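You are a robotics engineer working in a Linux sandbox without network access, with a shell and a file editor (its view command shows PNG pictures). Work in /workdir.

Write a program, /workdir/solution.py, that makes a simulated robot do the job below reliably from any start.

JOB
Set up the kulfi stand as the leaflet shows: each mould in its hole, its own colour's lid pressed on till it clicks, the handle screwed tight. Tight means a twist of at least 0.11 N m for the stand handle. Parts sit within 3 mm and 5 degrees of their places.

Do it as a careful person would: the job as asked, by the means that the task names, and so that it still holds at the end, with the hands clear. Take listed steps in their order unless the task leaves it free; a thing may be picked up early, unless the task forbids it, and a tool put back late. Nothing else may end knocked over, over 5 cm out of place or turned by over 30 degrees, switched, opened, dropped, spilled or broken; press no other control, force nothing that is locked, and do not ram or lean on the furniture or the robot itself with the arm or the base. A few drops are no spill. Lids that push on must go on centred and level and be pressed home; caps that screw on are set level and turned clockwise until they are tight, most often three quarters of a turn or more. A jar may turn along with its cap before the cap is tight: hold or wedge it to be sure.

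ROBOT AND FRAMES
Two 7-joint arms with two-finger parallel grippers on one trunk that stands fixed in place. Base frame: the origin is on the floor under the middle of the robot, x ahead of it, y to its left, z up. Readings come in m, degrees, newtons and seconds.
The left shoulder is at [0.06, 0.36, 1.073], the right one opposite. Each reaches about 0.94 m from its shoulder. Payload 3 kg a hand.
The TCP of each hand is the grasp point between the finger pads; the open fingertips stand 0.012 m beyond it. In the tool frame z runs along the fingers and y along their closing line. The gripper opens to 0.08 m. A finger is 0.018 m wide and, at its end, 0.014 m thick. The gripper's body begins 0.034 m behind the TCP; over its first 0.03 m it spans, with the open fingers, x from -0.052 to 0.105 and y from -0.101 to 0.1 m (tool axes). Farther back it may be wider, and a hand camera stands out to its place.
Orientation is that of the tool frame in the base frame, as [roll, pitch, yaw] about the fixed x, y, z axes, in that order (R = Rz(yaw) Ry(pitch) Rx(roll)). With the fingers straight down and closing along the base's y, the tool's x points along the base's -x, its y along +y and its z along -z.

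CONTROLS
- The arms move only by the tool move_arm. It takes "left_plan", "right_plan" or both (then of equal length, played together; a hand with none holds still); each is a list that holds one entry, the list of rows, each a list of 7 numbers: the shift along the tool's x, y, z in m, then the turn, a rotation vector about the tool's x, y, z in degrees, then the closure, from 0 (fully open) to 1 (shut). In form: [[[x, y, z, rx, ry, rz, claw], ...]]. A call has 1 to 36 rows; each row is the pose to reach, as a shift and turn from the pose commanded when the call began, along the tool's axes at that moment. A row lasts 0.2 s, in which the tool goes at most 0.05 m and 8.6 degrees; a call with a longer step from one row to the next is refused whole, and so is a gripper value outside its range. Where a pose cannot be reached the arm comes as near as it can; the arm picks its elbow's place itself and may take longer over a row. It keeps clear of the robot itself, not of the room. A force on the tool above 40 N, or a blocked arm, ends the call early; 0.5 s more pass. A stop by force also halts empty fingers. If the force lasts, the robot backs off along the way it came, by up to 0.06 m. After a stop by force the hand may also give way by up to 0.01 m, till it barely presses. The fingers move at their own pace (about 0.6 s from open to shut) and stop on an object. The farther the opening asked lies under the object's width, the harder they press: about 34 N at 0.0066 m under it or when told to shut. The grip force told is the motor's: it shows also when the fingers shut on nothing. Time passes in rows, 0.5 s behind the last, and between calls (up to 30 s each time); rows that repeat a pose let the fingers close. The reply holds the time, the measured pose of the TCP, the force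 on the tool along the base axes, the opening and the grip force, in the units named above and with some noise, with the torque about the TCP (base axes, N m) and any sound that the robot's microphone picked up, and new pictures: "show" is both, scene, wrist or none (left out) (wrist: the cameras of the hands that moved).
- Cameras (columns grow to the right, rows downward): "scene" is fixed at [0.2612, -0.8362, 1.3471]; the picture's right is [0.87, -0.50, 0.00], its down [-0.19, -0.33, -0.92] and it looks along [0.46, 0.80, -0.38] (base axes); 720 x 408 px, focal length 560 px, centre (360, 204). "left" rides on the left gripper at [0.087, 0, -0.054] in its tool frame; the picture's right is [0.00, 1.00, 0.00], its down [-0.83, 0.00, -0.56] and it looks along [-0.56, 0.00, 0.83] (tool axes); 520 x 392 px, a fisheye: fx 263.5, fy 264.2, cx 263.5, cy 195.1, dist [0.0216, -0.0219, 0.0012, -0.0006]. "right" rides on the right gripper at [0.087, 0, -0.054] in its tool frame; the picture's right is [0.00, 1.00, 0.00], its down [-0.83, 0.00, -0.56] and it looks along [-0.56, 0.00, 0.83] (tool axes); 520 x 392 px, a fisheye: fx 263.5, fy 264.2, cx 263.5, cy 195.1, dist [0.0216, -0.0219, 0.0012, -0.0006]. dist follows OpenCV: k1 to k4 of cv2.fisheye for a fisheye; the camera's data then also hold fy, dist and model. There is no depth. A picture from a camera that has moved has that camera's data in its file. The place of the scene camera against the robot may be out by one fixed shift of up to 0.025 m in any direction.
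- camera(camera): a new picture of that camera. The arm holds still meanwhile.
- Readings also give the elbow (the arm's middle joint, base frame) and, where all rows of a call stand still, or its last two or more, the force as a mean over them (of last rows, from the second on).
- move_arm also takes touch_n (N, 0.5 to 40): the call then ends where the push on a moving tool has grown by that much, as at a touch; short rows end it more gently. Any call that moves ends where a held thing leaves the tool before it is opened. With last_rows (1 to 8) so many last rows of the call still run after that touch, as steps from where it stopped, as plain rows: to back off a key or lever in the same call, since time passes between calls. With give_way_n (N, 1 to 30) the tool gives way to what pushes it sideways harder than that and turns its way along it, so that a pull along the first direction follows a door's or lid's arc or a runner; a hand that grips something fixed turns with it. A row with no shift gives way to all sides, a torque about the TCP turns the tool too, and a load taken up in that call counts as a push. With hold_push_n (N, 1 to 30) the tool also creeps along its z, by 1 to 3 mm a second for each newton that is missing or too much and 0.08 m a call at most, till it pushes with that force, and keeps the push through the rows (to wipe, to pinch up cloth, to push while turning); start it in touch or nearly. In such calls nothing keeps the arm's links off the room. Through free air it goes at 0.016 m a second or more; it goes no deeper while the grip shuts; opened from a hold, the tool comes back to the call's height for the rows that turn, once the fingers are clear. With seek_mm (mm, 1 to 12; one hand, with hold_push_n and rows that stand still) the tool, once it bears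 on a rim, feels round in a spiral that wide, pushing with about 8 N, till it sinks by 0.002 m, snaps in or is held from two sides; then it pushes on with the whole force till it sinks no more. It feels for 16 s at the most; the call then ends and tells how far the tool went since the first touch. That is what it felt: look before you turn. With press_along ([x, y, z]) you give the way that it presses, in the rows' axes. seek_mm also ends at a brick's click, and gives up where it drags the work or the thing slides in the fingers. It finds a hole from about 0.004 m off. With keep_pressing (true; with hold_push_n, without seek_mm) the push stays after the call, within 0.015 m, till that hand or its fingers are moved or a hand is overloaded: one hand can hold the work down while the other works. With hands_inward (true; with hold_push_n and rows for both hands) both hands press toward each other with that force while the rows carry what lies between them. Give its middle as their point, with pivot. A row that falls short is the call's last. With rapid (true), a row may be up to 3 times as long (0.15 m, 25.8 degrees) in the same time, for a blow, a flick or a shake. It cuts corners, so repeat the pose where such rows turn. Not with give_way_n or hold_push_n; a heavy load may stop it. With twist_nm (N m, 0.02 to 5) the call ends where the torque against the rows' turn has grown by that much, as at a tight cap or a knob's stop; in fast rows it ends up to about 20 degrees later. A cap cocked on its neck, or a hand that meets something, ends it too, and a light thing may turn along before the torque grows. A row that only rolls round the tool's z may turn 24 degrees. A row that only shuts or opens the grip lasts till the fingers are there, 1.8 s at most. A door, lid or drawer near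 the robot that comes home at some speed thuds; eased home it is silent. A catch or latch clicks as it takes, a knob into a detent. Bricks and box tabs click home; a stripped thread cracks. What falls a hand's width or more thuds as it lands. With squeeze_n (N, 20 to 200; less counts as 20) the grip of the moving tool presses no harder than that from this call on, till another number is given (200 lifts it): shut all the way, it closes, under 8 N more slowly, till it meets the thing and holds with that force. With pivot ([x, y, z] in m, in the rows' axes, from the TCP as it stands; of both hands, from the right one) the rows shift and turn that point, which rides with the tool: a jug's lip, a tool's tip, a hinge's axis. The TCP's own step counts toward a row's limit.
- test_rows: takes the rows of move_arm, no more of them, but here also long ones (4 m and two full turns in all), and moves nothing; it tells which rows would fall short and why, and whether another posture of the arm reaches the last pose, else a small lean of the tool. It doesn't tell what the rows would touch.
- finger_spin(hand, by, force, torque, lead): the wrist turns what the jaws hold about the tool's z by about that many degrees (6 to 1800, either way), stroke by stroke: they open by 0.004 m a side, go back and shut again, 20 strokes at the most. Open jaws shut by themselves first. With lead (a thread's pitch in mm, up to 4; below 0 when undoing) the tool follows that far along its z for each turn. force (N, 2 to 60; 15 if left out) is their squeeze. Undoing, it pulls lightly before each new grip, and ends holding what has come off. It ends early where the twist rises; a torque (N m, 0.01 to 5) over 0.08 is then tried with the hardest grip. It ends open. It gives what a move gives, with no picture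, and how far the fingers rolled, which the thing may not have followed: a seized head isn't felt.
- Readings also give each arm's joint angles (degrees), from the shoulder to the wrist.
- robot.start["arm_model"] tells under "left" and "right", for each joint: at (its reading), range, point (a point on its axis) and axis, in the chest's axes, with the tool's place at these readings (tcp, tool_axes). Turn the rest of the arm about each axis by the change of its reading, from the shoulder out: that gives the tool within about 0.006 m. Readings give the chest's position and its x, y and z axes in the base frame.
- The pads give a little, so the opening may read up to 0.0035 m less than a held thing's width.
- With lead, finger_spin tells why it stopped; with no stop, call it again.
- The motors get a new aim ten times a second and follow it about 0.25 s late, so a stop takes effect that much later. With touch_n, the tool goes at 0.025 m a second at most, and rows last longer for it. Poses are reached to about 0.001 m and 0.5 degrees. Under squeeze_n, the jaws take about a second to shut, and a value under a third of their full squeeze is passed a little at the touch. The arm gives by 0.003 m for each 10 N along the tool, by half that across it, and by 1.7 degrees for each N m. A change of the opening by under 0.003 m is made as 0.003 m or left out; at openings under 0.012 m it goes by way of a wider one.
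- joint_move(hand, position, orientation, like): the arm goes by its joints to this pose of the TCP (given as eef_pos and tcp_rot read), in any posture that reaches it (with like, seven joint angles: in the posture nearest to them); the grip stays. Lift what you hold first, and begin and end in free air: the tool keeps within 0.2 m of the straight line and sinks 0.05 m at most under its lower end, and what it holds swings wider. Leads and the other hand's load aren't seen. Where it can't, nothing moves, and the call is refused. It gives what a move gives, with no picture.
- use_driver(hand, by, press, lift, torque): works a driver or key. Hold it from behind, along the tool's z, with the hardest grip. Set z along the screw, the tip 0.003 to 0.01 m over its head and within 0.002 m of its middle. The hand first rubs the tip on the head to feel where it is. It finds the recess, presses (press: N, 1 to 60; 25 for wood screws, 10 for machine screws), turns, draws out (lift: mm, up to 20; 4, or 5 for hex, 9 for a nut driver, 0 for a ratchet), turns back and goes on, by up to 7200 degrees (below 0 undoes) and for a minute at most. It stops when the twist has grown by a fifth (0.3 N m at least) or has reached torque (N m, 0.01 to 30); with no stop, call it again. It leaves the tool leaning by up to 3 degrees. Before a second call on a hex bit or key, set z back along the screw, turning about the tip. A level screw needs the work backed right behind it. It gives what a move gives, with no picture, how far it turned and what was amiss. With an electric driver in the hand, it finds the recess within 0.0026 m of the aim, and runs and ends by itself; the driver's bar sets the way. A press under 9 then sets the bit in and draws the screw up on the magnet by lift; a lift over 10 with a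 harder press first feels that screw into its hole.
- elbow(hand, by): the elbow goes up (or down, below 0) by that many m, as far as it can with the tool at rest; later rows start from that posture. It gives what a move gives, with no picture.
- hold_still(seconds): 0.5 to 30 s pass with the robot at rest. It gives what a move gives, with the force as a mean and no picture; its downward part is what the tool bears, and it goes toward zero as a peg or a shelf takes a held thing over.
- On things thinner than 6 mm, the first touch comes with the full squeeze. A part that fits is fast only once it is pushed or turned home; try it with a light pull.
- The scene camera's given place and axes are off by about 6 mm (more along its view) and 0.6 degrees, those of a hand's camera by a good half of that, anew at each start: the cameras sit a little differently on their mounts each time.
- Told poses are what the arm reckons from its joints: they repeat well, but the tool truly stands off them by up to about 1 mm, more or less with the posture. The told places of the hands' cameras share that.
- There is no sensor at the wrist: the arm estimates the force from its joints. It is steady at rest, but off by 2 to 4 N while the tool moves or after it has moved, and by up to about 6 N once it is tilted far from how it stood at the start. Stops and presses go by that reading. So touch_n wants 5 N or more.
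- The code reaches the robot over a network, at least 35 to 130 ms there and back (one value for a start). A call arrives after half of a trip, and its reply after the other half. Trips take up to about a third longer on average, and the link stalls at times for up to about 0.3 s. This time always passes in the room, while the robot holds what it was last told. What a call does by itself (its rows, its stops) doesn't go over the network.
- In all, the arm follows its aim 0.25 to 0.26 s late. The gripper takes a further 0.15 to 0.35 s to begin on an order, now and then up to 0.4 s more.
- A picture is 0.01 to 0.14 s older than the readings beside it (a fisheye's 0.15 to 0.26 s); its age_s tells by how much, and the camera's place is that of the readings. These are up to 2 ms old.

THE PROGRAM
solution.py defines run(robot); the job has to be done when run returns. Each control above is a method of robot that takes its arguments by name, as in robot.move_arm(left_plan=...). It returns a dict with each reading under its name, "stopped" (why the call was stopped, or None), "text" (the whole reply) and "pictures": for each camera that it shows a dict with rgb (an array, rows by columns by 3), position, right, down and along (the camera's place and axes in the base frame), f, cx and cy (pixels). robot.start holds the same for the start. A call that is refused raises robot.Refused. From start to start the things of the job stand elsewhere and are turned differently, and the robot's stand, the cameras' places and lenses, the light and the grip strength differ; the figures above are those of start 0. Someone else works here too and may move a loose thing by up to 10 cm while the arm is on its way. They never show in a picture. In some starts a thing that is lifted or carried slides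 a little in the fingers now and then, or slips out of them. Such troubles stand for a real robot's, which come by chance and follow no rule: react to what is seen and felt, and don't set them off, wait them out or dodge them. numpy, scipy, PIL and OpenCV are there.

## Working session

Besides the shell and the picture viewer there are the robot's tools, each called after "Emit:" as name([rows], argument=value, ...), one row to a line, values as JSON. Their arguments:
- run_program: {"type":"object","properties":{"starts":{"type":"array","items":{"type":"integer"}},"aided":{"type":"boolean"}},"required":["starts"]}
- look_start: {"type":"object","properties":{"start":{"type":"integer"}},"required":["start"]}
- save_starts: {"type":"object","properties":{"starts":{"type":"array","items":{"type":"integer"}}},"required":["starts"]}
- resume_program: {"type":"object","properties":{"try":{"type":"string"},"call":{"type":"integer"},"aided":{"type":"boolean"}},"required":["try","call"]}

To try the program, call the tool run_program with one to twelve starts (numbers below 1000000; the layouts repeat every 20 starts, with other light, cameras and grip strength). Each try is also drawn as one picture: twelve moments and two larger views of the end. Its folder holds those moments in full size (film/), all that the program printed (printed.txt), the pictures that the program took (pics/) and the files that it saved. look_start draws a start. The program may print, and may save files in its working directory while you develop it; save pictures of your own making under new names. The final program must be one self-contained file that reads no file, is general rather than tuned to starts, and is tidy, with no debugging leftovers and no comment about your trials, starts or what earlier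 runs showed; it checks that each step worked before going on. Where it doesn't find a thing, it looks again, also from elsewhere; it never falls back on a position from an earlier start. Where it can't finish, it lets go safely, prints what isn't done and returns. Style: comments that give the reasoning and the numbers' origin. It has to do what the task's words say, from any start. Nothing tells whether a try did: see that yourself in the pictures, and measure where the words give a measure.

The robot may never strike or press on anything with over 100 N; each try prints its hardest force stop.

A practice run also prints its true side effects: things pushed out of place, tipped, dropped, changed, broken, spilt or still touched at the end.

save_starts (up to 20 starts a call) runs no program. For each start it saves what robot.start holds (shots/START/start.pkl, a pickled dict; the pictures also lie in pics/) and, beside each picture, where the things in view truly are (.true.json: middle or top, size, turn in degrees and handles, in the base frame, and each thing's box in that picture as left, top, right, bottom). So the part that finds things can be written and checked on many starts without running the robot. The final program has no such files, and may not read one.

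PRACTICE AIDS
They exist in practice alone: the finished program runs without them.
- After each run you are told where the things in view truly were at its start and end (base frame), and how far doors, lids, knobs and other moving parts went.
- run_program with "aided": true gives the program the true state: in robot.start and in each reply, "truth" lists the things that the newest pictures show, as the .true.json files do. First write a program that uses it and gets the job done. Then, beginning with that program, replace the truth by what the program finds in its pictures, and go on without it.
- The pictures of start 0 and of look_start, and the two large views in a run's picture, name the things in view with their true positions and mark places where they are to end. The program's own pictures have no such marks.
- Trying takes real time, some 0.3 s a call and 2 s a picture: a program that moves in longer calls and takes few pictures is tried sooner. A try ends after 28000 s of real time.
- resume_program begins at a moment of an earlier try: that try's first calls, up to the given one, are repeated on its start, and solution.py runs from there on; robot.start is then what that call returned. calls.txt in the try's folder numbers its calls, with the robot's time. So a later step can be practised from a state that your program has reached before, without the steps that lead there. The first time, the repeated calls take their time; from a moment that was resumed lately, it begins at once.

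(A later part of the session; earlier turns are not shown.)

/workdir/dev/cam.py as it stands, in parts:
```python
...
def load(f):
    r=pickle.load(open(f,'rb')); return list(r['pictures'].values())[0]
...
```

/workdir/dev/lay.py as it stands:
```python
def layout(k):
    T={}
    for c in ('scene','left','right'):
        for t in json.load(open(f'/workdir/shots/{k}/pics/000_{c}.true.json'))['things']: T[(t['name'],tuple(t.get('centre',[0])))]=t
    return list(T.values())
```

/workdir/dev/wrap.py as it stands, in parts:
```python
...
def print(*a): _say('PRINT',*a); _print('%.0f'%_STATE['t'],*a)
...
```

```bash
cd /workdir; cat src/c_arm.py
```

```text
# -------------------------------------------------------------------------------------- arms

FULL_OPENING = 0.08
# A little under the 0.05 m and 8.6 degrees that a row may have.
ROW_SHIFT, ROW_TURN, MOST_ROWS = 0.04, 7.5, 36
# The arm gives by 0.003 m for each 10 N along the tool.
GIVE = 0.0003
# From the arm's model: the wrist lies 0.207 m behind the TCP and 0.088 m to the side of the tool's
# axis, and gets 0.719 m from the shoulder at most. Some is kept in hand against a straight elbow.
WRIST_BACK, WRIST_ASIDE, REACH = 0.207, 0.088, 0.703
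# With the TCP at this height, a hand and the longest part (0.088 m) pass over the filled stand.
TRAVEL_HEIGHT = PLATE_TOP + 0.118


def hand_points(opening):
    """Points on the hand's outside in tool axes, from the gripper's data: palm, camera and fingers."""
    palm = product((-0.022, 0, 0.022), np.linspace(-0.101, 0.101, 21), (-0.034,))
    ends = product((-0.022, 0, 0.022), (-0.101, 0.101), (-0.045, -0.056, -0.07, -0.09))
    camera = product((0.085, 0.105), (-0.016, 0.016), (-0.034,))
    edges = [side * (opening / 2 + depth) for side in (-1, 1) for depth in (0, 0.007, 0.014)]
    fingers = product((-0.009, 0, 0.009), edges, (0.012, 0.004, -0.004, -0.012))
    return np.array([*palm, *ends, *camera, (-0.052, 0, -0.064), *fingers])


@dataclass(eq=False)
class Part:
    """A mould, a lid or the handle; its pose is in tool axes while a hand holds it."""
    kind: str
    colour: str
    pose: Pose

    @property
    def shape(self):
        return SHAPES[self.kind]


class Arm:
    def __init__(self, robot, name):
        self.robot, self.name = robot, name
        self.side = 1 if name == "left" else -1
        self.shoulder = np.array([0.06, 0.36 * self.side, 1.073])
        self.mount_error = ORIGIN
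        self.held = None
        self.read(robot.start)
        self.aim, self.opening = self.pose, FULL_OPENING

    def read(self, reply):
        axes = Rotation.from_euler("xyz", reply[f"{self.name}_tcp_rot"], degrees=True).as_matrix()
        self.pose = Pose(np.array(reply[f"{self.name}_eef_pos"]), axes)
        self.width = reply[f"{self.name}_grip_width"]
        self.force = np.array(reply[f"{self.name}_ft_force"])
        self.torque = np.array(reply[f"{self.name}_ft_torque"])
        self.reply = reply

    def view(self):
        """The picture in the latest reply. The fingers and the palm hide part of it."""
        finger, palm = ((-0.05, 0.014, 0.022, 0.012),), ((-0.1, 0.1, 0.036, 0.036),)
        screens = [(finger, self.pose @ ORIGIN.shifted(side * (self.width / 2 + 0.014) * Y)) for side in (-1, 1)]
        screens.append((palm, self.pose @ pointing(-0.064 * Z, Y)))
        return View(self.reply["pictures"][self.name], self.pose, screens, self.mount_error)

    def overreach(self, pose):
        """By how much a pose is too far away, below zero if it is not."""
        v = pose.backed(WRIST_BACK).at - self.shoulder
        along = v @ pose.axis
        return np.hypot(np.linalg.norm(v - along * pose.axis) - WRIST_ASIDE, along) - REACH

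    def azimuth(self, at):
        return bearing(at - self.shoulder)

    def overturn(self, pose):
        """By how much the last joint would pass its stop, 119 degrees outwards of the arm's direction."""
        return self.side * wrapped(bearing(np.cross(pose.axes[:, 1], Z)) - self.azimuth(pose.at)) - 110

    def reachable(self, pose):
        """The pose, drawn in towards the shoulder as far as need be."""
        while self.overreach(pose) > 0.005:
            pose = pose.shifted(0.005 * unit((self.shoulder - pose.at) * (1, 1, 0)))
        return pose

    def play(self, rows, show="none", **options):
        """Run rows of shift and turn; tells whether the call was stopped."""
        closure = float(1 - self.opening / FULL_OPENING)
        plan = [[*map(float, row), closure] for row in rows]
        try:
            self.read(self.robot.move_arm(**{f"{self.name}_plan": [plan]}, show=show, **options))
        except self.robot.Refused as refusal:
            raise Setback(f"a move of the {self.name} arm was refused: {refusal}") from refusal
        # Every part is at least 0.022 m wide where it can be held.
        if self.held and self.width < 0.018:
            part, self.held, self.aim = self.held, None, self.pose
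            raise Setback(f"the {part.colour} {part.kind} slipped out of the {self.name} hand")
        return bool(self.reply["stopped"])

    def follow(self, goals, step=ROW_SHIFT, rest=0, show="none", **options):
        """Go through poses in straight lines; tells whether the arm was stopped on the way."""
        poses = [self.aim]
        for goal in goals:
            start = poses[-1]
            spin = Rotation.from_matrix(start.axes.T @ goal.axes).as_rotvec(degrees=True)
            count = int(max(goal.distance(start) / step, np.linalg.norm(spin) / ROW_TURN)) + 1
            poses += [Pose(start.at + (goal.at - start.at) * k / count, start.axes @ turn(spin, k / count))
                      for k in range(1, count + 1)]
        poses = poses[1:] + poses[-1:] * rest
        for first in range(0, len(poses), MOST_ROWS):
            batch, back = poses[first:first + MOST_ROWS], self.aim.inverse()
            rows = [[*(back @ p).at, *Rotation.from_matrix((back @ p).axes).as_rotvec(degrees=True)] for p in batch]
            stopped = self.play(rows, show if first + MOST_ROWS >= len(poses) else "none", **options)
            # Rows count from the commanded pose, which is not told: it is tracked here and pulled
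            # towards the readings, and after a stop or a shortfall it is where the tool is.
            miss = self.pose.at - batch[-1].at
            if stopped or np.linalg.norm(miss) > 0.003 or angle_between(self.pose.axis, batch[-1].axis) > 1.5:
                self.aim = self.pose
            else:
                spin = Rotation.from_matrix(self.pose.axes @ batch[-1].axes.T).as_rotvec()
                self.aim = batch[-1].nudged(0.5 * np.r_[miss, spin])
            if stopped:
                return True
        return False

    def move(self, *goals, opening=None, **options):
        """Go through free air."""
        self.opening = self.opening if opening is None else opening
        if self.follow(goals, **options):
            raise Setback(f"the {self.name} arm was stopped: {self.reply['stopped']}")
        if self.pose.distance(goals[-1]) > 0.015 or angle_between(self.pose.axis, goals[-1].axis) > 5:
            raise Setback(f"the {self.name} arm fell short")

    def route(self, goal):
        """Up, across and down to a pose."""
        if np.linalg.norm((goal.at - self.aim.at)[:2]) < 0.03 and angle_between(goal.axes[:, 1], self.aim.axes[:, 1]) < 20:
            return [goal]
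        return [self.reachable(pose.raised_to(TRAVEL_HEIGHT)) for pose in (self.aim, goal)
                if pose.at[2] < TRAVEL_HEIGHT - 0.005] + [goal]

    def look(self, *goals, opening=None):
        """Go through poses and take a picture. It is up to 0.26 s old, so the arm first rests for two rows."""
        self.move(*(goals or [self.aim]), opening=opening, rest=2, show="wrist")
        return self.view()

    def feel(self, goal, force, step=0.005):
        """Go towards a pose until something is touched; tells whether it was."""
        return self.follow([goal], step=step, touch_n=force)

    def grip(self, opening, **options):
        self.opening = opening
        self.play([np.zeros(6)] * 2, **options)

    def press(self, force, rows, **options):
        """Push straight down through the rows; tells whether the call was stopped."""
        down = -Z @ self.aim.axes
        stopped = self.play(rows, hold_push_n=force, press_along=[*map(float, down)], **options)
        self.aim = self.pose if stopped else self.pose.shifted(-force * GIVE * Z)
        return stopped

    def ease(self):
        """Take the push off, so that the hand does not sink when it opens."""
        self.follow([self.pose])

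    def raise_elbow(self):
        """Turning the hand far makes the elbow swing out to the side, where it could meet the room."""
        elbow = np.array(self.reply[f"{self.name}_elbow"])
        if abs((elbow - self.shoulder) @ np.cross(Z, heading(self.azimuth(self.pose.at)))) > 0.12:
            self.read(self.robot.elbow(hand=self.name, by=0.3))

    def heard(self, *sounds):
        return any("heard" in line and sound in line for line in self.reply["text"].splitlines() for sound in sounds)
```

```bash
cd /workdir; cat src/d_job.py
```

```text
# --------------------------------------------------------------------------------------- job

# The leaflet leans back by this angle and stands behind the stand and the moulds.
LEAFLET_LEAN = 25
# The pads' opening on the way down and after letting go: the part's width and 4 to 6 mm a side.
OPENINGS = {"mould": 0.050, "lid": 0.054, "handle": 0.050}
# How far under the part's top the TCP holds it: as deep as leaves the fingertips over the plate.
GRIP_DEPTH = {"mould": -0.001, "lid": 0.0, "handle": 0.008}
# The TCP stands this far back from a grasp while the camera looks at the part.
HOVER = 0.07
ATTEMPTS = 4


def colour_for(hole):
    return "white" if hole is None else PLAN[hole]


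def upright_grasps(kind, top, leans, azimuth):
    """Ways of holding an upright part from above, as (cost, tool pose, opening, lean).

    Leaning the hand forward by some 10 degrees brings the far holes within reach and still keeps
    the camera over the near ones. Costs are in metres of clearance that the choice is worth.
    """
    at = top - GRIP_DEPTH[kind] * Z
    return [(2e-5 * abs(yaw - azimuth) + 1e-4 * abs(lean - 10), Pose(at, hand_axes(yaw, lean)), OPENINGS[kind], lean)
            for yaw, lean in product(range(-90, 91, 5), leans)]


def cone_grasps(mould):
    """Ways of taking a lying mould by the wide end of its cone, with the camera over its tip.

    Square across, the 0.2 m palm would land on the stand's plate at the moulds next to it. So the
    hand may be rolled about the mould, and skewed by as much as the mould can swivel between its
    chocks (26 degrees): the closing pads then turn it square.
    """
    middle, grasps = mould.backed(0.044).at, []
    for skew, roll, lean in product(range(-25, 26, 5), (-14, -7, 0, 7, 14), (0, 10, 20)):
        axis = turn(Z, skew) @ mould.axis
        tool = Pose(middle + 0.012 * axis, turn(axis, roll) @ hand_axes(bearing(axis), lean))
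        cost = 1.2e-4 * abs(skew) + 2e-4 * abs(roll) + 5e-5 * abs(lean - 10)
        grasps.append((cost, tool.backed(0.005 + abs(roll) / 7000), 0.056 + abs(skew) / 1500,
                       pointing(middle + 0.044 * axis, axis)))
    return grasps


class Job:
    def __init__(self, robot):
        self.arms = Arm(robot, "left"), Arm(robot, "right")
        self.stand = None
        self.leaflet_foot = None
        self.loose = []
        # What is in each hole; the key None is the stud.
        self.seated = {}
        self.clicked = set()
        self.tight = False

    def other(self, arm):
        return self.arms[arm is self.arms[0]]

    # ---- finding things

    def rest_pose(self, arm):
        """Over the arm's own tray, clear of the other arm's work, with the whole tray in view."""
        return arm.reachable(Pose(self.stand.at + (-0.07, 0.31 * arm.side, 0.17), hand_axes(0, 5)))

    def park(self, arm):
        if arm.aim.distance(self.rest_pose(arm)) > 0.02:
            arm.move(*arm.route(self.rest_pose(arm)))
        arm.raise_elbow()

    def find_stand(self):
        """Search the middle of the worktop, in the first pictures and then from other places."""
        near = Pose(np.array([0.65, 0, PLATE_TOP]), turn(Z, FIRST_HOLE))
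        score, stand = best_fit(search_stand(arm.view(), near, 0.3, {}) for arm in self.arms)
        for x, y, arm in product((0.62, 0.54), (0.16, 0.26), self.arms):
            if score > 0.72:
                break
            view = arm.look(Pose(np.array([x, y * arm.side, 1.15]), hand_axes(0, 10)))
            score, stand = best_fit([(score, stand), search_stand(view, near, 0.3, {})])
        if score < 0.55:
            raise Setback("the stand was not found")
        self.stand = stand

    def calibrate_camera(self, arm):
        """The cameras sit up to 6 mm off their told places; the lids need better than 1 mm."""
        views = []
        for yaw, lean in ((-70 * arm.side, 12), (0, 5), (55 * arm.side, 8)):
            pose = arm.reachable(Pose(self.stand.at + 0.115 * Z, hand_axes(yaw, lean)))
            views.append(arm.look(*arm.route(pose)))
        score, error, stand = calibrate(views, self.stand)
        if score < 0.6:
            seen, found = search_stand(views[1], self.stand, 0.12, {})
            if seen > 0.4:
                self.stand = found
                score, error, stand = calibrate(views, found)
        if score < 0.55 or np.linalg.norm(error.at) > 0.016:
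            raise Setback(f"the {arm.name} camera's views of the stand do not agree")
        arm.mount_error, self.stand = error, stand

    def prepare(self):
        if self.stand is None:
            self.find_stand()
        for arm in self.arms:
            if arm.mount_error is ORIGIN:
                self.park(self.other(arm))
                self.calibrate_camera(arm)
                self.park(arm)
        # The holes are all alike, so the first is whichever is nearest to where the leaflet shows it.
        offset = bearing(self.stand.axes[:, 0]) - FIRST_HOLE
        self.stand = Pose(self.stand.at, turn(Z, FIRST_HOLE + wrapped(offset, 60)))
        self.survey()
        mouths = [part.pose.at[0] + 0.02 for part in self.loose if part.kind == "mould"]
        self.leaflet_foot = np.array([max(self.stand.at[0] + 0.085, np.median(mouths or [0])), 0, WORKTOP])

    def note_loose(self, view, centre, half, kinds=tuple(SHAPES), colours=(*HUES, "white")):
        """Bring the list of loose parts up to date with what a view shows round a place."""
        for kind, colour in product(kinds, colours):
            if (kind == "handle") != (colour == "white"):
                continue
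            # What is in the stand, or is printed on the leaflet behind it, is not loose.
            poses = [pose for pose in search_loose(view, kind, colour, centre, half)
                     if gap(STAND_SHAPE, self.stand, pose.at) > -0.005 and pose.at[0] < self.stand.at[0] + 0.2]
            for pose in poses[:1] if kind == "handle" else poses:
                self.loose = [part for part in self.loose
                              if (part.kind, part.colour) != (kind, colour) or part.pose.distance(pose) > 0.03]
                self.loose.append(Part(kind, colour, pose))

    def survey(self):
        self.loose = []
        for arm in self.arms:
            view = arm.look(*arm.route(self.rest_pose(arm)))
            self.note_loose(view, view.tool.at, 0.28)

    def loose_parts(self, kind, colour):
        """The known loose parts of a kind and colour; if there is none, look again, also from elsewhere."""
        def known():
            return [part for part in self.loose if (part.kind, part.colour) == (kind, colour)]
        for shift, arm in product(((0, 0, 0), (0.05, -0.13, -0.03), (0.05, 0.13, 0), (-0.08, -0.2, 0)), self.arms):
            if known():
                break
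            pose = arm.reachable(self.rest_pose(arm).shifted(np.multiply(shift, (1, arm.side, 1))))
            view = arm.look(*arm.route(pose), opening=FULL_OPENING)
            self.note_loose(view, view.tool.at, 0.28, (kind,), (colour,))
            self.park(arm)
        if not known():
            raise Setback(f"no loose {colour} {kind} was found")
        return known()

    def track_stand(self, view, screens=()):
        """Measure where the stand is now; tells how far it is from where it was thought to be."""
        score, stand = fit(stand_outline(view, self.seated, screens), self.stand, STAND_LEEWAY)
        if score < 0.6:
            score, stand = best_fit([(score, stand), search_stand(view, self.stand, 0.13, self.seated, screens)])
        if score < 0.45:
            raise Setback("the stand is not in view")
        moved = max(hole_pose(stand, k).distance(hole_pose(self.stand, k)) for k in range(6))
        self.stand = stand
        return moved

    def track_held(self, views, holder):
        part = holder.held
        score, pose = fit_held(views, holder.pose, part)
        # The pose at the grasp was seen from above and is the better one, unless the part has slid.
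        slid = pose.distance(part.pose) > 0.002 or angle_between(pose.axis, part.pose.axis) > 4
        if score > 0.55 and (slid or part.kind == "mould"):
            part.pose = pose

    def shows_seated(self, view, hole, kind):
        """Whether the view shows that kind of part home in that hole."""
        solids = seated_solids(self.stand, {**self.seated, hole: kind})
        shape, pose = solids.pop(hole)
        outline = part_outline(view, shape, colour_for(hole), solids.values())
        score, found = fit(outline, pose, (0.001, 0.001, 0.001, 1, 1, 1), spans=(4, 3, 2))
        return score > 0.5 and found.distance(pose) < 0.003

    # ---- choosing grasps

    def clearance(self, tool, opening, solids):
        points = tool.world(hand_points(opening))
        leaflet = (self.leaflet_foot - points) @ (turn(Y, LEAFLET_LEAN) @ X)
        return min([leaflet.min()] + [gap(shape, pose, points).min() for shape, pose in solids])

    def roomiest(self, arm, grasps, solids, lift):
        """The best of some grasps and its merit, which is below zero if it collides or is out of reach."""
        def merit(grasp):
            cost, tool, opening, _ = grasp
            too_far = max(0, arm.overreach(tool), arm.overreach(tool.shifted(lift * Z)))
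            return min(self.clearance(tool, opening, solids), 0.012) - cost - 2 * too_far - max(0, arm.overturn(tool))
        best = max(grasps, key=merit)
        return merit(best) + best[0], best

    def plan_place(self, arm, kind, hole, leans=(5, 10, 15)):
        """How an arm holds a part that is home in a hole: (merit, tool pose, lean)."""
        top = hole_pose(self.stand, hole, SEATED_TOP[kind]).at
        solids = [solid for k, solid in seated_solids(self.stand, self.seated).items() if k != hole]
        grasps = upright_grasps(kind, top, leans, arm.azimuth(top))
        merit, (_, tool, _, lean) = self.roomiest(arm, grasps, solids, 0.1 if kind == "mould" else 0.05)
        return merit, tool, lean

    def plan_pick(self, arm, part, lean):
        """How an arm takes a loose part: (merit, tool pose, opening, the part's pose once the pads are on it)."""
        solids = [(STAND_SHAPE, self.stand), *seated_solids(self.stand, self.seated).values()]
        solids += [(p.shape, p.pose) for p in self.loose if p is not part and p.pose.distance(part.pose) < 0.22]
        if part.kind == "mould":
            grasps = cone_grasps(part.pose)
        else:
            # Closing at over 50 degrees to the tray's front rim, a fingertip would land on that rim.
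            grasps = [(cost + 0.005 * (abs(tool.axes[0, 1]) > 0.77), tool, opening, part.pose)
                      for cost, tool, opening, _ in upright_grasps(part.kind, part.pose.at, (lean,), 0)]
        merit, grasp = self.roomiest(arm, grasps, solids, HOVER)
        return merit, *grasp[1:]

    def nearest_arm(self, part):
        return min(self.arms, key=lambda arm: np.linalg.norm(part.pose.at - arm.shoulder))

    def choose_part(self, kind, hole):
        """Which part goes into a hole. Its twin goes into the hole opposite, so both must be in reach."""
        def merit(part, k):
            picker = self.nearest_arm(part)
            placer = self.other(picker) if kind == "mould" else picker
            top = hole_pose(self.stand, k, SEATED_TOP[kind])
            return -placer.overreach(Pose(top.at, hand_axes(placer.azimuth(top.at), 10)))
        parts = self.loose_parts(kind, colour_for(hole))
        if hole is None:
            return parts[0]
        opposite = (hole + 3) % 6
        waiting = self.seated.get(opposite) != kind
        return max(parts, key=lambda part: min([merit(part, hole)] + [
            merit(twin, opposite) for twin in parts if twin is not part and waiting]))

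    # ---- picking

    def pick(self, arm, part, lean=None):
        """Look at a part from close by, follow it if it was moved, take it and lift it clear."""
        for _ in range(3):
            _, tool, opening, _ = self.plan_pick(arm, part, lean)
            view = arm.look(*arm.route(arm.reachable(tool.backed(HOVER))), opening=FULL_OPENING)
            score, pose = fit_loose(view, part.kind, part.colour, part.pose)
            if score > 0.66 and pose.distance(part.pose) < 0.01:
                part.pose = pose
                break
            self.loose.remove(part)
            self.note_loose(view, part.pose.at, 0.16, (part.kind,), (part.colour,))
            expected = part.pose
            part = min(self.loose_parts(part.kind, part.colour), key=lambda p: p.pose.distance(expected))
            if part.pose.distance(expected) > 0.16:
                raise Setback(f"the {part.colour} {part.kind} is no longer where it was")
        else:
            raise Setback(f"the {part.colour} {part.kind} is not clear from close by")
        merit, tool, opening, squared = self.plan_pick(arm, part, lean)
        if merit < -0.003:
            raise Setback(f"there is no room to take the {part.colour} {part.kind}")
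        arm.move(tool.backed(0.05), opening=opening)
        # A touch in the last few millimetres is a fingertip on the tray's rim or a chock, and deep enough.
        if arm.feel(tool, 10):
            if arm.pose.distance(tool) > 0.005:
                raise Setback(f"the {arm.name} hand met something over the {part.colour} {part.kind}")
            arm.move(arm.aim.backed(0.001))
        self.take(arm, part, squared)
        self.loose.remove(part)
        arm.move(arm.aim.backed(0.03) if part.kind == "mould" else arm.aim.shifted(0.03 * Z), step=0.015)

    def take(self, arm, part, pose):
        """Shut the hand on a part at that pose and check by the opening that it has it."""
        # The thin moulds go oval in the full grip of 34 N.
        arm.grip(0, squeeze_n=24 if part.kind == "mould" else 200)
        least, most = {"mould": (0.027, 0.042), "lid": (0.041, 0.049), "handle": (0.026, 0.035)}[part.kind]
        if not least < arm.width < most:
            arm.grip(FULL_OPENING if arm.width > 0.05 else 0.06)
            raise Setback(f"the {arm.name} hand missed the {part.colour} {part.kind}")
        # The pads centre it between them.
        local = arm.pose.inverse() @ pose
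        arm.held = Part(part.kind, part.colour, pointing(local.at * (1, 0, 1), unit(local.axis * (1, 0, 1))))

    def let_go(self, arm, opening):
        arm.held = None
        arm.grip(opening)

    def hand_over(self, giver, taker, lean):
        """Pass a mould over the stand, its mouth tilted towards the taker so that the two palms stay apart."""
        mouth = self.stand.at + (-0.04, 0.02 * taker.side, 0.148)
        axis = turn(X, -36 * taker.side) @ Z
        giver.move(giver.reachable(giver.aim.raised_to(TRAVEL_HEIGHT - 0.02)),
                   self.tool_for(giver, hand_axes(90 * taker.side, 55), mouth, axis))

        def neck_grasp():
            mould = giver.pose @ giver.held.pose
            axes = swing(Z, mould.axis) @ hand_axes(-90 * taker.side, lean)
            return Pose(mould.backed(GRIP_DEPTH["mould"]).at, axes), mould
        tool, mould = neck_grasp()
        view = taker.look(tool.shifted(0.12 * mould.axis), tool.shifted(0.045 * mould.axis), opening=0.064)
        self.track_held([view, giver.look()], giver)
        tool, mould = neck_grasp()
        taker.move(tool.shifted(0.025 * mould.axis))
        if taker.feel(tool, 10):
            raise Setback("the hands met at the handover")
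        self.take(taker, giver.held, mould)
        self.let_go(giver, 0.06)
        giver.move(giver.aim.backed(0.08), self.rest_pose(giver))
        giver.raise_elbow()

    # ---- placing

    @staticmethod
    def tool_for(arm, axes, top, axis=Z):
        """The tool pose, with about these axes, that puts the held part's top at a place and its axis that way."""
        axes = swing(axes @ arm.held.pose.axis, axis) @ axes
        return Pose(top - axes @ arm.held.pose.at, axes)

    def line_up(self, arm, hole, lean, height):
        """Hold the part upright that high over its place, as measured there; gives the tool pose that seats it."""
        kind = arm.held.kind

        def seat():
            return self.tool_for(arm, tool.axes, hole_pose(self.stand, hole, SEATED_TOP[kind]).at)
        for _ in range(3):
            _, tool, _ = self.plan_place(arm, kind, hole, (lean,))
            view = arm.look(*arm.route(arm.reachable(seat().shifted(height * Z))))
            self.track_held([view], arm)
            if self.track_stand(view, [(arm.held.shape, arm.pose @ arm.held.pose)]) < 0.01:
                return seat()
        raise Setback("the stand does not stay in its place")

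    def back_out_and_look(self, arm, kind):
        self.let_go(arm, OPENINGS[kind])
        above = arm.reachable(arm.aim.shifted(0.075 * Z))
        return arm.look(arm.aim.shifted(0.03 * Z), above)

    def confirm(self, view, hole, kind):
        before = dict(self.seated)
        self.seated[hole] = kind
        try:
            self.track_stand(view)
        finally:
            self.seated = before
        if not self.shows_seated(view, hole, kind):
            raise Setback(f"the {colour_for(hole)} {kind} does not sit in its place")
        self.seated[hole] = kind

    def set_mould(self, hole):
        part = self.choose_part("mould", hole)
        giver = self.nearest_arm(part)
        taker = self.other(giver)
        _, _, lean = self.plan_place(taker, "mould", hole)
        self.park(taker)
        self.pick(giver, part)
        self.hand_over(giver, taker, lean)
        for _ in range(3):
            seat = self.line_up(taker, hole, lean, 0.1)
            taker.move(seat.shifted(0.08 * Z))
            # The cone has millimetres of play until the end, so an early touch means that it is off.
            if not taker.feel(seat.shifted(0.008 * Z), 10):
                taker.feel(seat.shifted(-0.007 * Z), 6, step=0.002)
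            if abs(taker.pose.at[2] - seat.at[2]) < 0.0045:
                break
            taker.move(taker.reachable(taker.aim.raised_to(seat.at[2] + 0.1)))
        else:
            raise Setback(f"the {part.colour} mould does not go into its hole")
        self.confirm(self.back_out_and_look(taker, "mould"), hole, "mould")

    def lower_on(self, arm, hole, lean, slack):
        """Set a lid on its mould or the handle on its stud, to within slack of being home."""
        for attempt in range(3):
            seat = self.line_up(arm, hole, lean, 0.045)
            arm.move(seat.shifted(0.022 * Z), rest=1)
            arm.feel(seat.shifted(-0.006 * Z), 7, step=0.003)
            if attempt and arm.pose.at[2] > seat.at[2] + slack:
                # It stands on the rim again although it looked right: feel for the way in.
                arm.press(10, [np.zeros(6)] * 2, seek_mm=4)
                arm.ease()
            if arm.pose.at[2] < seat.at[2] + slack:
                return
            arm.move(arm.aim.raised_to(seat.at[2] + 0.045))
        raise Setback(f"the {arm.held.colour} {arm.held.kind} does not go on")

    def press_lid(self, arm, hole, force):
        arm.press(force, [np.zeros(6)] * 8)
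        if arm.heard("snap", "click"):
            self.clicked.add(hole)
        arm.ease()

    def set_lid(self, hole):
        part = self.choose_part("lid", hole)
        arm = self.nearest_arm(part)
        _, _, lean = self.plan_place(arm, "lid", hole)
        self.park(self.other(arm))
        self.pick(arm, part, lean)
        self.lower_on(arm, hole, lean, 0.006)
        # It clicks at about 18 N, and slides in the pads at about 30 N.
        self.press_lid(arm, hole, 24)
        self.confirm(self.back_out_and_look(arm, "lid"), hole, "lid")

    def set_handle(self, hole):
        part = self.choose_part("handle", hole)
        arm = self.nearest_arm(part)
        _, _, lean = self.plan_place(arm, "handle", hole)
        self.park(self.other(arm))
        self.pick(arm, part, lean)
        # On the thread's start it stands 4 mm higher than when tight, on top of the stud 12 mm.
        self.lower_on(arm, hole, lean, 0.008)
        self.back_out_and_look(arm, "handle")
        self.seated[hole] = "handle"

    def tighten(self):
        """Screw the handle down in strokes, pressing on it so that friction holds the stand."""
        top = hole_pose(self.stand, None, SEATED_TOP["handle"] + 0.004).at
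        arm = min(self.arms, key=lambda a: a.overreach(Pose(top, hand_axes(0, 0))))
        self.park(self.other(arm))
        # The last joint's range is centred 45 degrees inwards of the arm's direction.
        middle = arm.azimuth(top) - 45 * arm.side
        view = arm.look(*arm.route(arm.reachable(Pose(top + 0.04 * Z, hand_axes(middle, 0)))), opening=OPENINGS["handle"])
        self.track_stand(view)
        top = hole_pose(self.stand, None, SEATED_TOP["handle"] + 0.004).at
        grasp = Pose(top - GRIP_DEPTH["handle"] * Z, hand_axes(middle, 0))
        arm.move(grasp.shifted(0.025 * Z))
        if arm.feel(grasp, 10):
            raise Setback(f"the {arm.name} hand met something over the handle")
        yaw, turned = middle, 0
        while turned < 2000:
            stroke = 240 if turned < 700 else 180
            self.wind_back(arm, middle + 120 - yaw)
            arm.move(Pose(grasp.at, hand_axes(middle + 120, 0)))
            self.take(arm, Part("handle", "white", ORIGIN), pointing(top))
            arm.press(13, [np.zeros(6)] * 3)
            pace = 20 if turned < 700 else 6
            stopped = arm.press(13, [(0, 0, 0, 0, 0, a) for a in range(pace, stroke + 1, pace)], twist_nm=0.25)
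            yaw = middle + wrapped(bearing(np.cross(arm.pose.axes[:, 1], Z)) - middle)
            turned += middle + 120 - yaw
            if stopped:
                arm.press(13, [(0, 0, 0, 0, 0, a) for a in (2, 4, 6, 6, 6, 6)])
                yaw -= 6
                self.tight = arm.torque[2] > 0.2
            arm.ease()
            self.let_go(arm, OPENINGS["handle"])
            if self.tight:
                break
        view = arm.look(arm.aim.shifted(0.03 * Z), arm.reachable(arm.aim.shifted(0.06 * Z)))
        self.wind_back(arm, middle - yaw)
        self.track_stand(view)
        if not self.tight:
            raise Setback("the handle does not come tight")

    @staticmethod
    def wind_back(arm, degrees):
        """Turn the open hand anticlockwise about its own axis."""
        count = int(abs(degrees) / 22) + 1
        arm.play([(0, 0, 0, 0, 0, -degrees * k / count) for k in range(1, count + 1)])
        arm.aim = arm.pose

    # ---- the whole job

    def recover(self):
        for arm in self.arms:
            if arm.held:
                self.let_go(arm, FULL_OPENING)
            arm.follow([arm.reachable(arm.aim.backed(0.04))])
        for arm in self.arms:
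            arm.follow(arm.route(self.rest_pose(arm)))

    def attempt(self, step, *arguments):
        for _ in range(ATTEMPTS):
            try:
                step(*arguments)
                return True
            except Setback as setback:
                print(f"Setback: {setback}.")
                self.recover()
        return False

    def work(self):
        if not self.attempt(self.prepare):
            return
        for hole in ORDER:
            self.attempt(self.set_mould, hole)
        self.survey()
        for hole in ORDER:
            if hole in self.seated:
                self.attempt(self.set_lid, hole)
        if self.attempt(self.set_handle, None):
            self.attempt(self.tighten)
        for arm in self.arms:
            self.park(arm)


def run(robot):
    job = Job(robot)
    job.work()
    print(job.seated, job.clicked, job.tight)
```

```bash
cd /workdir; cat dev/build.sh dev/wrap.py dev/lg.sh dev/vt.py /tmp/ed.py; ls runs | tail -40
```

```text
cd /workdir; cat src/a_geom.py src/b_vision.py src/c_arm.py src/d_job.py > /tmp/core.py
if [ "$1" = final ]; then cp /tmp/core.py solution.py; else cat /tmp/core.py dev/wrap.py $1 > solution.py; fi
python3 -c "import solution" && wc -l solution.py; rm -rf __pycache__


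# ======================= development logging (not part of the final program)
import sys as _sys, pickle as _pickle, traceback as _tb, functools as _ft
_LOG=[]; _TXT=[]; _STATE={'t':0,'truth':None,'calls':0}
def _r(v,k=1e3,n=1): return np.round(np.asarray(v)*k,n).tolist()
def _say(*a): _TXT.append('%6.1f #%d '%(_STATE['t'],_STATE['calls'])+' '.join(map(str,a)))
def _who():
    f=_sys._getframe(2); n=[]
    while f:
        if type(f.f_locals.get('self')).__name__=='Job' and f.f_code.co_name not in('work','attempt','w'): n.append(f.f_code.co_name)
        f=f.f_back
    return '/'.join(n[::-1])
_NAMES={'mould':'%s kulfi mould','lid':'%s mould lid'}
def _true(kind,colour,at):
    T=[t for t in _STATE['truth'] or [] if t['name']==(_NAMES[kind]%colour if kind in _NAMES else {'handle':'stand handle','stand':'kulfi stand'}[kind])]
    return min(T,key=lambda t:np.linalg.norm(np.array(t['centre'])-at)) if T else None
def _err(kind,colour,pose):
    c=pose.backed({'mould':.044,'lid':.0085,'handle':.0375,'stand':.035}[kind]).at; t=_true(kind,colour,c)
    return '' if t is None else 'err %s tilt %.1f/%s'%(_r(c-t['centre']),angle_between(pose.axis,Z),t.get('tilt'))
class _Robot:
    def __init__(s,r): s._r=r; s.start=r.start; s.Refused=r.Refused
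    def __getattr__(s,name):
        def call(**kw):
            rep=getattr(s._r,name)(**kw); _STATE['calls']+=1; _STATE['t']=rep.get('time',_STATE['t']); _STATE['truth']=rep.get('truth')
            h='left' if 'left_plan' in kw or kw.get('hand')=='left' else 'right'
            extra=[l for l in rep['text'].split('\n') if l.strip() and not l.startswith(('left_','right_','chest','time','pictures'))]
            extra=[l for l in extra if "joints allow" not in l]; o={k:v for k,v in kw.items() if k not in('left_plan','right_plan','show','press_along')}
            if h+'_eef_pos' in rep: _say('   ',h[0],_who(),len(kw.get(h+'_plan',[[]])[0]),o or '',_r(rep[h+'_eef_pos']),rep[h+'_tcp_rot'],'w',rep[h+'_grip_width'],'F',rep[h+'_ft_force'],'T',rep[h+'_ft_torque'][2],'q',_r(rep[h+'_joint angles'],1,0),*[e[:150] for e in extra])
            return rep
        return call
def _patch(cls,name,after):
    f=getattr(cls,name)
    def w(self,*a,**k):
        pre=(a[1].held.pose if name=='track_held' else None); r=f(self,*a,**k); after(self,r,pre,*a,**k); return r
    setattr(cls,name,w)
def _view(self,v,pre):
    pic={k:(cv2.imencode('.png',x)[1] if k=='rgb' else x) for k,x in v.picture.items()}; J=_STATE['job']; P=lambda p:None if p is None else (p.at,p.axes)
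    _LOG.append(dict(who=_who(),call=_STATE['calls'],hand=self.name,pic=pic,tool=P(v.tool),width=self.width,mount=P(self.mount_error),truth=_STATE['truth'],stand=P(J.stand),seated=dict(J.seated),
        held={a.name:(a.held.kind,a.held.colour,P(a.held.pose),P(a.pose)) for a in J.arms if a.held},loose=[(p.kind,p.colour,P(p.pose)) for p in J.loose]))
    _say('VIEW',len(_LOG)-1,self.name,_who())
_patch(Arm,'view',_view)
def _follow(self,r,pre,goals,**k):
    _TXT[-1]+=' miss %s'%_r(self.pose.at-goals[-1].at)
_patch(Arm,'follow',_follow)
_fit=fit
def fit(*a,**k):
    r=_fit(*a,**k); _STATE['fit']=r; return r
_patch(Job,'track_stand',lambda s,r,p,*a:_say('STAND q %.2f moved %.1f'%(_STATE['fit'][0],r*1e3),_err('stand','',s.stand),'yaw %.1f'%bearing(s.stand.axes[:,0])))
_fit_held=fit_held
def fit_held(*a):
    r=_fit_held(*a); _STATE['held']=r; return r
def _held(s,r,pre,view,h):
    q,loc=_STATE['held']
    _say('HELD',h.held.kind,'q %.2f'%q,'change',_r(loc.at-pre.at),_r(np.cross(pre.axis,loc.axis),57.3),'| fit',_err(h.held.kind,h.held.colour,h.pose@loc),'| prior',_err(h.held.kind,h.held.colour,h.pose@pre),'' if h.held.pose is not pre else 'kept')
_patch(Job,'track_held',_held)
_patch(Job,'shows_seated',lambda s,r,p,v,hole,kind:_say('SEATED',hole,kind,r,'q %.2f'%_STATE['fit'][0],_r(_STATE['fit'][1].at-hole_pose(s.stand,hole,SEATED_TOP[kind]).at)))
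_patch(Job,'plan_pick',lambda s,r,p,arm,part,*a:_say('PICK',arm.name,part.kind,part.colour,'merit %.1f'%(r[0]*1e3),_r(Rotation.from_matrix(r[1].axes@hand_axes(0,0).T).as_euler('ZYX',degrees=True),1,0),_err(part.kind,part.colour,part.pose)))
_patch(Job,'plan_place',lambda s,r,p,arm,kind,hole,*a:_say('PLACE',arm.name,kind,hole,'merit %.1f'%(r[0]*1e3),'yaw %.0f'%bearing(-r[1].axes[:,0]),'lean',r[2]))
_patch(Job,'calibrate_camera',lambda s,r,p,arm:_say('CAL',arm.name,_r(arm.mount_error.at),_r(Rotation.from_matrix(arm.mount_error.axes).as_rotvec(),57.3,2),_err('stand','',s.stand)))
_patch(Job,'survey',lambda s,r,p:_say('LOOSE',[(q.kind[0]+q.colour[0],_r(q.pose.at,1e3,0)) for q in s.loose]))
_init=Job.__init__
def _i(s,r): _init(s,r); _STATE['job']=s
Job.__init__=_i
_print=print
def print(*a): _say('PRINT',*a); _print('%.0f'%_STATE['t'],*a)
_run=run
def run(robot):
    _STATE['truth']=robot.start.get('truth')
    try: _run(_Robot(robot))
    except Exception: _print(_tb.format_exc()[-700:]); _say(_tb.format_exc())
    finally:
        open('log.txt','w').write('\n'.join(_TXT)+'\n'); _pickle.dump(_LOG,open('views.pkl','wb'))
# lg.sh run from to : condensed log lines between two sim times
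awk -v a=$2 -v b=$3 '$1+0>=a && $1+0<=b' /workdir/runs/$1/log.txt | grep -v VIEW | sed -E 's/\.0([],])/\1/g; s/set_(mould|lid|handle)\///; s/ +/ /g; s/, /,/g' | cut -c1-${4:-230}
import sys,pickle,glob,json,time
for _f in ('a_geom','b_vision'): exec(open(f'/workdir/src/{_f}.py').read())
exec(open('/workdir/dev/lay.py').read())
np.set_printoptions(suppress=True,precision=2,linewidth=200)
def L(f):
    r=pickle.load(open(f,'rb')); return list(r['pictures'].values())[0], r
def stand_true(T):
    t=[t for t in T if t['name']=='kulfi stand'][0]
    return Pose(np.r_[t['centre'][:2],PLATE_TOP],turn(Z,30+wrapped(t['yaw']+90,60)))
def draw(view,sets,sc=3,crop=True):
    im=cv2.resize(view.picture['rgb'][:,:,::-1],None,fx=sc,fy=sc,interpolation=cv2.INTER_CUBIC); allp=[]
    for pts,col in sets:
        uv=(view.pixels(pts)+0.5)*sc-0.5; allp.append(uv)
        for u,v in uv: cv2.circle(im,(int(round(u*16)),int(round(v*16))),16,col,-1,cv2.LINE_AA,4)
    if crop and allp:
        a=np.vstack(allp); lo=np.maximum(a.min(0)-20*sc,0).astype(int); hi=(a.max(0)+20*sc).astype(int); im=im[lo[1]:hi[1],lo[0]:hi[0]]
    return im[::-1,::-1]
def sheet(ims,f,cols,W=400,H=400):
    out=[]
    for im in ims:
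        s=min(W/im.shape[1],H/im.shape[0]); im=cv2.resize(im,None,fx=s,fy=s,interpolation=cv2.INTER_AREA); c=np.zeros((H,W,3),np.uint8); c[:im.shape[0],:im.shape[1]]=im[:H,:W]; out.append(c)
    while len(out)%cols: out.append(out[0]*0)
    cv2.imwrite(f,np.vstack([np.hstack(out[k:k+cols]) for k in range(0,len(out),cols)]))
exec(open('/workdir/src/c_arm.py').read())
def PP(p): return None if p is None else Pose(np.array(p[0]),np.array(p[1]))
def views(run):
    out=[]
    for d in pickle.load(open(f'/workdir/runs/{run}/views.pkl','rb')):
        pic=dict(d['pic']); pic['rgb']=cv2.imdecode(pic['rgb'],cv2.IMREAD_COLOR)
        a=Arm.__new__(Arm); a.name=d['hand']; a.pose=PP(d['tool']); a.width=d['width']; a.mount_error=PP(d['mount']); a.reply={'pictures':{a.name:pic}}
        v=a.view(); v.d=d; v.stand=PP(d['stand']); v.seated=d['seated']; v.who=d['who']; v.truth=d['truth']
        v.held={k:(x[0],x[1],PP(x[2]),PP(x[3])) for k,x in d['held'].items()}; out.append(v)
    return out
def recal(V,say=False):
    for hand in('left','right'):
        vs=[v for v in V if 'calibrate_camera' in v.who and v.d['hand']==hand][-3:]
        q,e,s=calibrate(vs,vs[0].stand)
        if say: print(hand,'%.2f'%q,e.at*1e3,Rotation.from_matrix(e.axes).as_rotvec(degrees=True),(s.at-stand_true(vs[1].truth).at)*1e3)
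        off=s.at-stand_true(vs[1].truth).at; off[2]=0
        for v in V:
            if v.d['hand']==hand: v.camera=v.told@e; v.calibrated=True; v.off=off
    return V
RUNS=['010_start16']+['011_start%d'%k for k in(20,27,32,41,48,65,74,99)]
def sub(f,a,b,n=1):
    s=open(f).read(); assert s.count(a)>=1,(f,a)
    if n: assert s.count(a)==n,(f,a,s.count(a))
    open(f,'w').write(s.replace(a,b))
def between(f,a,b,new):
    s=open(f).read(); i=s.index(a); j=s.index(b,i) if b else len(s); open(f,'w').write(s[:i]+new+s[j:])
A,B,C,D=('/workdir/src/'+x+'.py' for x in('a_geom','b_vision','c_arm','d_job'))
W='/workdir/dev/wrap.py'
002_start13
003_start13
004_start0
005_start13
006_start13
007_start13
008_start1
008_start12
008_start16
008_start2
009_start12
010_start0
010_start12
010_start16
010_start7
011_start20
011_start27
011_start32
011_start41
011_start48
011_start65
011_start74
011_start99
```

View /workdir/start0/pics/000_scene.png

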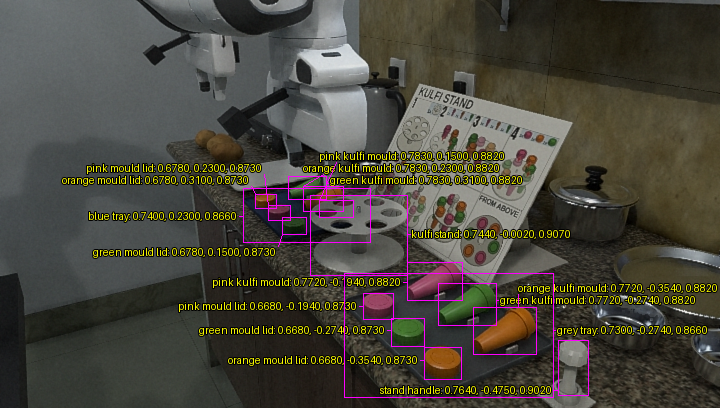

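```bash
cd /workdir; ls runs/011_start20 runs/011_start20/film; cat shots/0/pics/*scene*.true.json | python3 -c "
import json,sys
T=json.load(sys.stdin)
T=T if isinstance(T,list) else T.get('things',T)
for t in T: print({k:v for k,v in t.items() if k!='box'})
" | cut -c1-260; cat dev/lay.py; ls v | head -80
```

```text
runs/011_start20:
calls.txt
film
film.png
log.txt
pics
printed.txt
solution.py
views.pkl

runs/011_start20/film:
00_0s.png
01_22s.png
02_50s.png
03_77s.png
04_99s.png
05_128s.png
06_171s.png
07_217s.png
08_273s.png
09_343s.png
10_453s.png
11_569s.png
{'name': 'kulfi stand', 'centre': [0.744, -0.002, 0.907], 'size': [0.178, 0.178, 0.094], 'yaw': -90.0, 'tilt': 0, 'foot_top_z': [0.86, 0.954]}
{'name': 'green kulfi mould', 'centre': [0.783, 0.31, 0.882], 'size': [0.046, 0.046, 0.088], 'yaw': -88.0, 'tilt': 81, 'foot_top_z': [0.847, 0.916]}
{'name': 'orange kulfi mould', 'centre': [0.783, 0.23, 0.882], 'size': [0.046, 0.046, 0.088], 'yaw': -88.0, 'tilt': 81, 'foot_top_z': [0.847, 0.916]}
{'name': 'pink kulfi mould', 'centre': [0.783, 0.15, 0.882], 'size': [0.046, 0.046, 0.088], 'yaw': -88.0, 'tilt': 81, 'foot_top_z': [0.847, 0.916]}
{'name': 'green kulfi mould', 'centre': [0.772, -0.274, 0.882], 'size': [0.046, 0.046, 0.088], 'yaw': -87.0, 'tilt': 81, 'foot_top_z': [0.847, 0.916]}
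{'name': 'orange kulfi mould', 'centre': [0.772, -0.354, 0.882], 'size': [0.046, 0.046, 0.088], 'yaw': -87.0, 'tilt': 81, 'foot_top_z': [0.847, 0.916]}
{'name': 'pink kulfi mould', 'centre': [0.772, -0.194, 0.882], 'size': [0.046, 0.046, 0.088], 'yaw': -87.0, 'tilt': 81, 'foot_top_z': [0.847, 0.916]}
{'name': 'green mould lid', 'centre': [0.678, 0.15, 0.873], 'size': [0.046, 0.046, 0.018], 'yaw': 180.0, 'tilt': 0, 'foot_top_z': [0.864, 0.881]}
{'name': 'orange mould lid', 'centre': [0.678, 0.31, 0.873], 'size': [0.046, 0.046, 0.018], 'yaw': 180.0, 'tilt': 0, 'foot_top_z': [0.864, 0.881]}
{'name': 'pink mould lid', 'centre': [0.678, 0.23, 0.873], 'size': [0.046, 0.046, 0.018], 'yaw': 180.0, 'tilt': 0, 'foot_top_z': [0.864, 0.881]}
{'name': 'green mould lid', 'centre': [0.668, -0.274, 0.873], 'size': [0.046, 0.046, 0.018], 'yaw': -180.0, 'tilt': 0, 'foot_top_z': [0.864, 0.881]}
{'name': 'orange mould lid', 'centre': [0.668, -0.354, 0.873], 'size': [0.046, 0.046, 0.018], 'yaw': -180.0, 'tilt': 0, 'foot_top_z': [0.864, 0.881]}
{'name': 'pink mould lid', 'centre': [0.668, -0.194, 0.873], 'size': [0.046, 0.046, 0.018], 'yaw': -180.0, 'tilt': 0, 'foot_top_z': [0.864, 0.881]}
{'name': 'stand handle', 'centre': [0.764, -0.475, 0.902], 'size': [0.032, 0.032, 0.075], 'yaw': -178.0, 'tilt': 0, 'foot_top_z': [0.865, 0.94]}
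{'name': 'grey tray', 'centre': [0.73, -0.274, 0.866], 'size': [0.25, 0.205, 0.013], 'yaw': -90.0, 'tilt': 0, 'foot_top_z': [0.86, 0.873]}
{'name': 'blue tray', 'centre': [0.74, 0.23, 0.866], 'size': [0.25, 0.205, 0.013], 'yaw': -90.0, 'tilt': 0, 'foot_top_z': [0.86, 0.873]}
def layout(k):
    T={}
    for c in ('scene','left','right'):
        for t in json.load(open(f'/workdir/shots/{k}/pics/000_{c}.true.json'))['things']: T[(t['name'],tuple(t.get('centre',[0])))]=t
    return list(T.values())
a.png
b.png
g0.png
g1.png
g2.png
g3.png
```

```bash
cd /workdir; ls shots/6/pics shots/6; python3 - <<'E'
import cv2,numpy as np,json
ims=[]
for k in (6,7,8,12,14,16):
    im=cv2.imread(f'shots/{k}/pics/000_scene.png')
    ims.append(cv2.putText(im.copy(),str(k),(10,30),0,1,(0,255,255),2))
cv2.imwrite('v/a.png',np.vstack([np.hstack(ims[i:i+2]) for i in (0,2,4)]))
E
```

```text
shots/6:
pics
start.pkl

shots/6/pics:
000_left.json
000_left.png
000_left.true.json
000_right.json
000_right.png
000_right.true.json
000_scene.json
000_scene.png
000_scene.true.json
```

View /workdir/v/a.png

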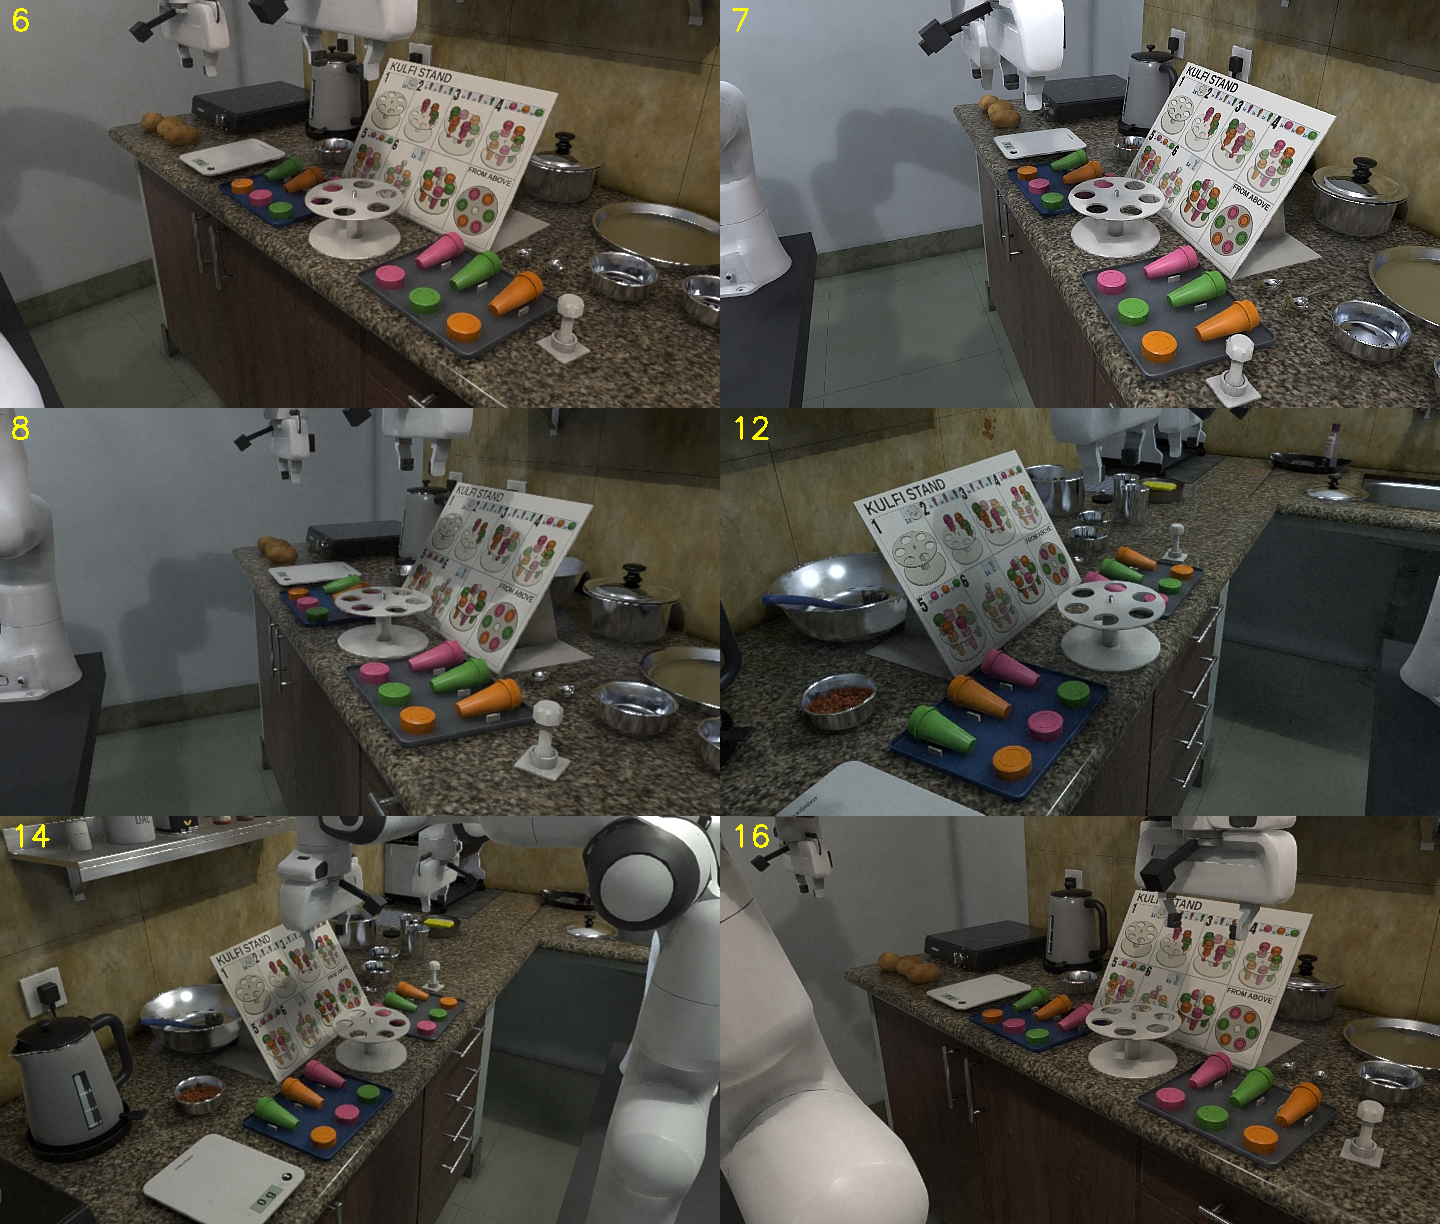

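```bash
cd /workdir; python3 - <<'E'
import cv2,numpy as np,json
ims=[]
for k,(u,v) in {6:(477,205),7:(515,228),8:(503,212),12:(320,160),14:(340,190),16:(520,205)}.items():
    im=cv2.imread(f'shots/{k}/pics/000_scene.png')
    c=im[v-45:v+45,u-45:u+45]
    c=cv2.resize(c,None,fx=4,fy=4,interpolation=cv2.INTER_CUBIC)
    c=np.clip(c*(220/np.percentile(c,97)),0,255).astype(np.uint8)
    ims.append(cv2.putText(c,str(k),(10,30),0,1,(0,255,255),2))
cv2.imwrite('v/a.png',np.vstack([np.hstack(ims[i:i+3]) for i in (0,3)]))
E
```

```text
(no output)
```

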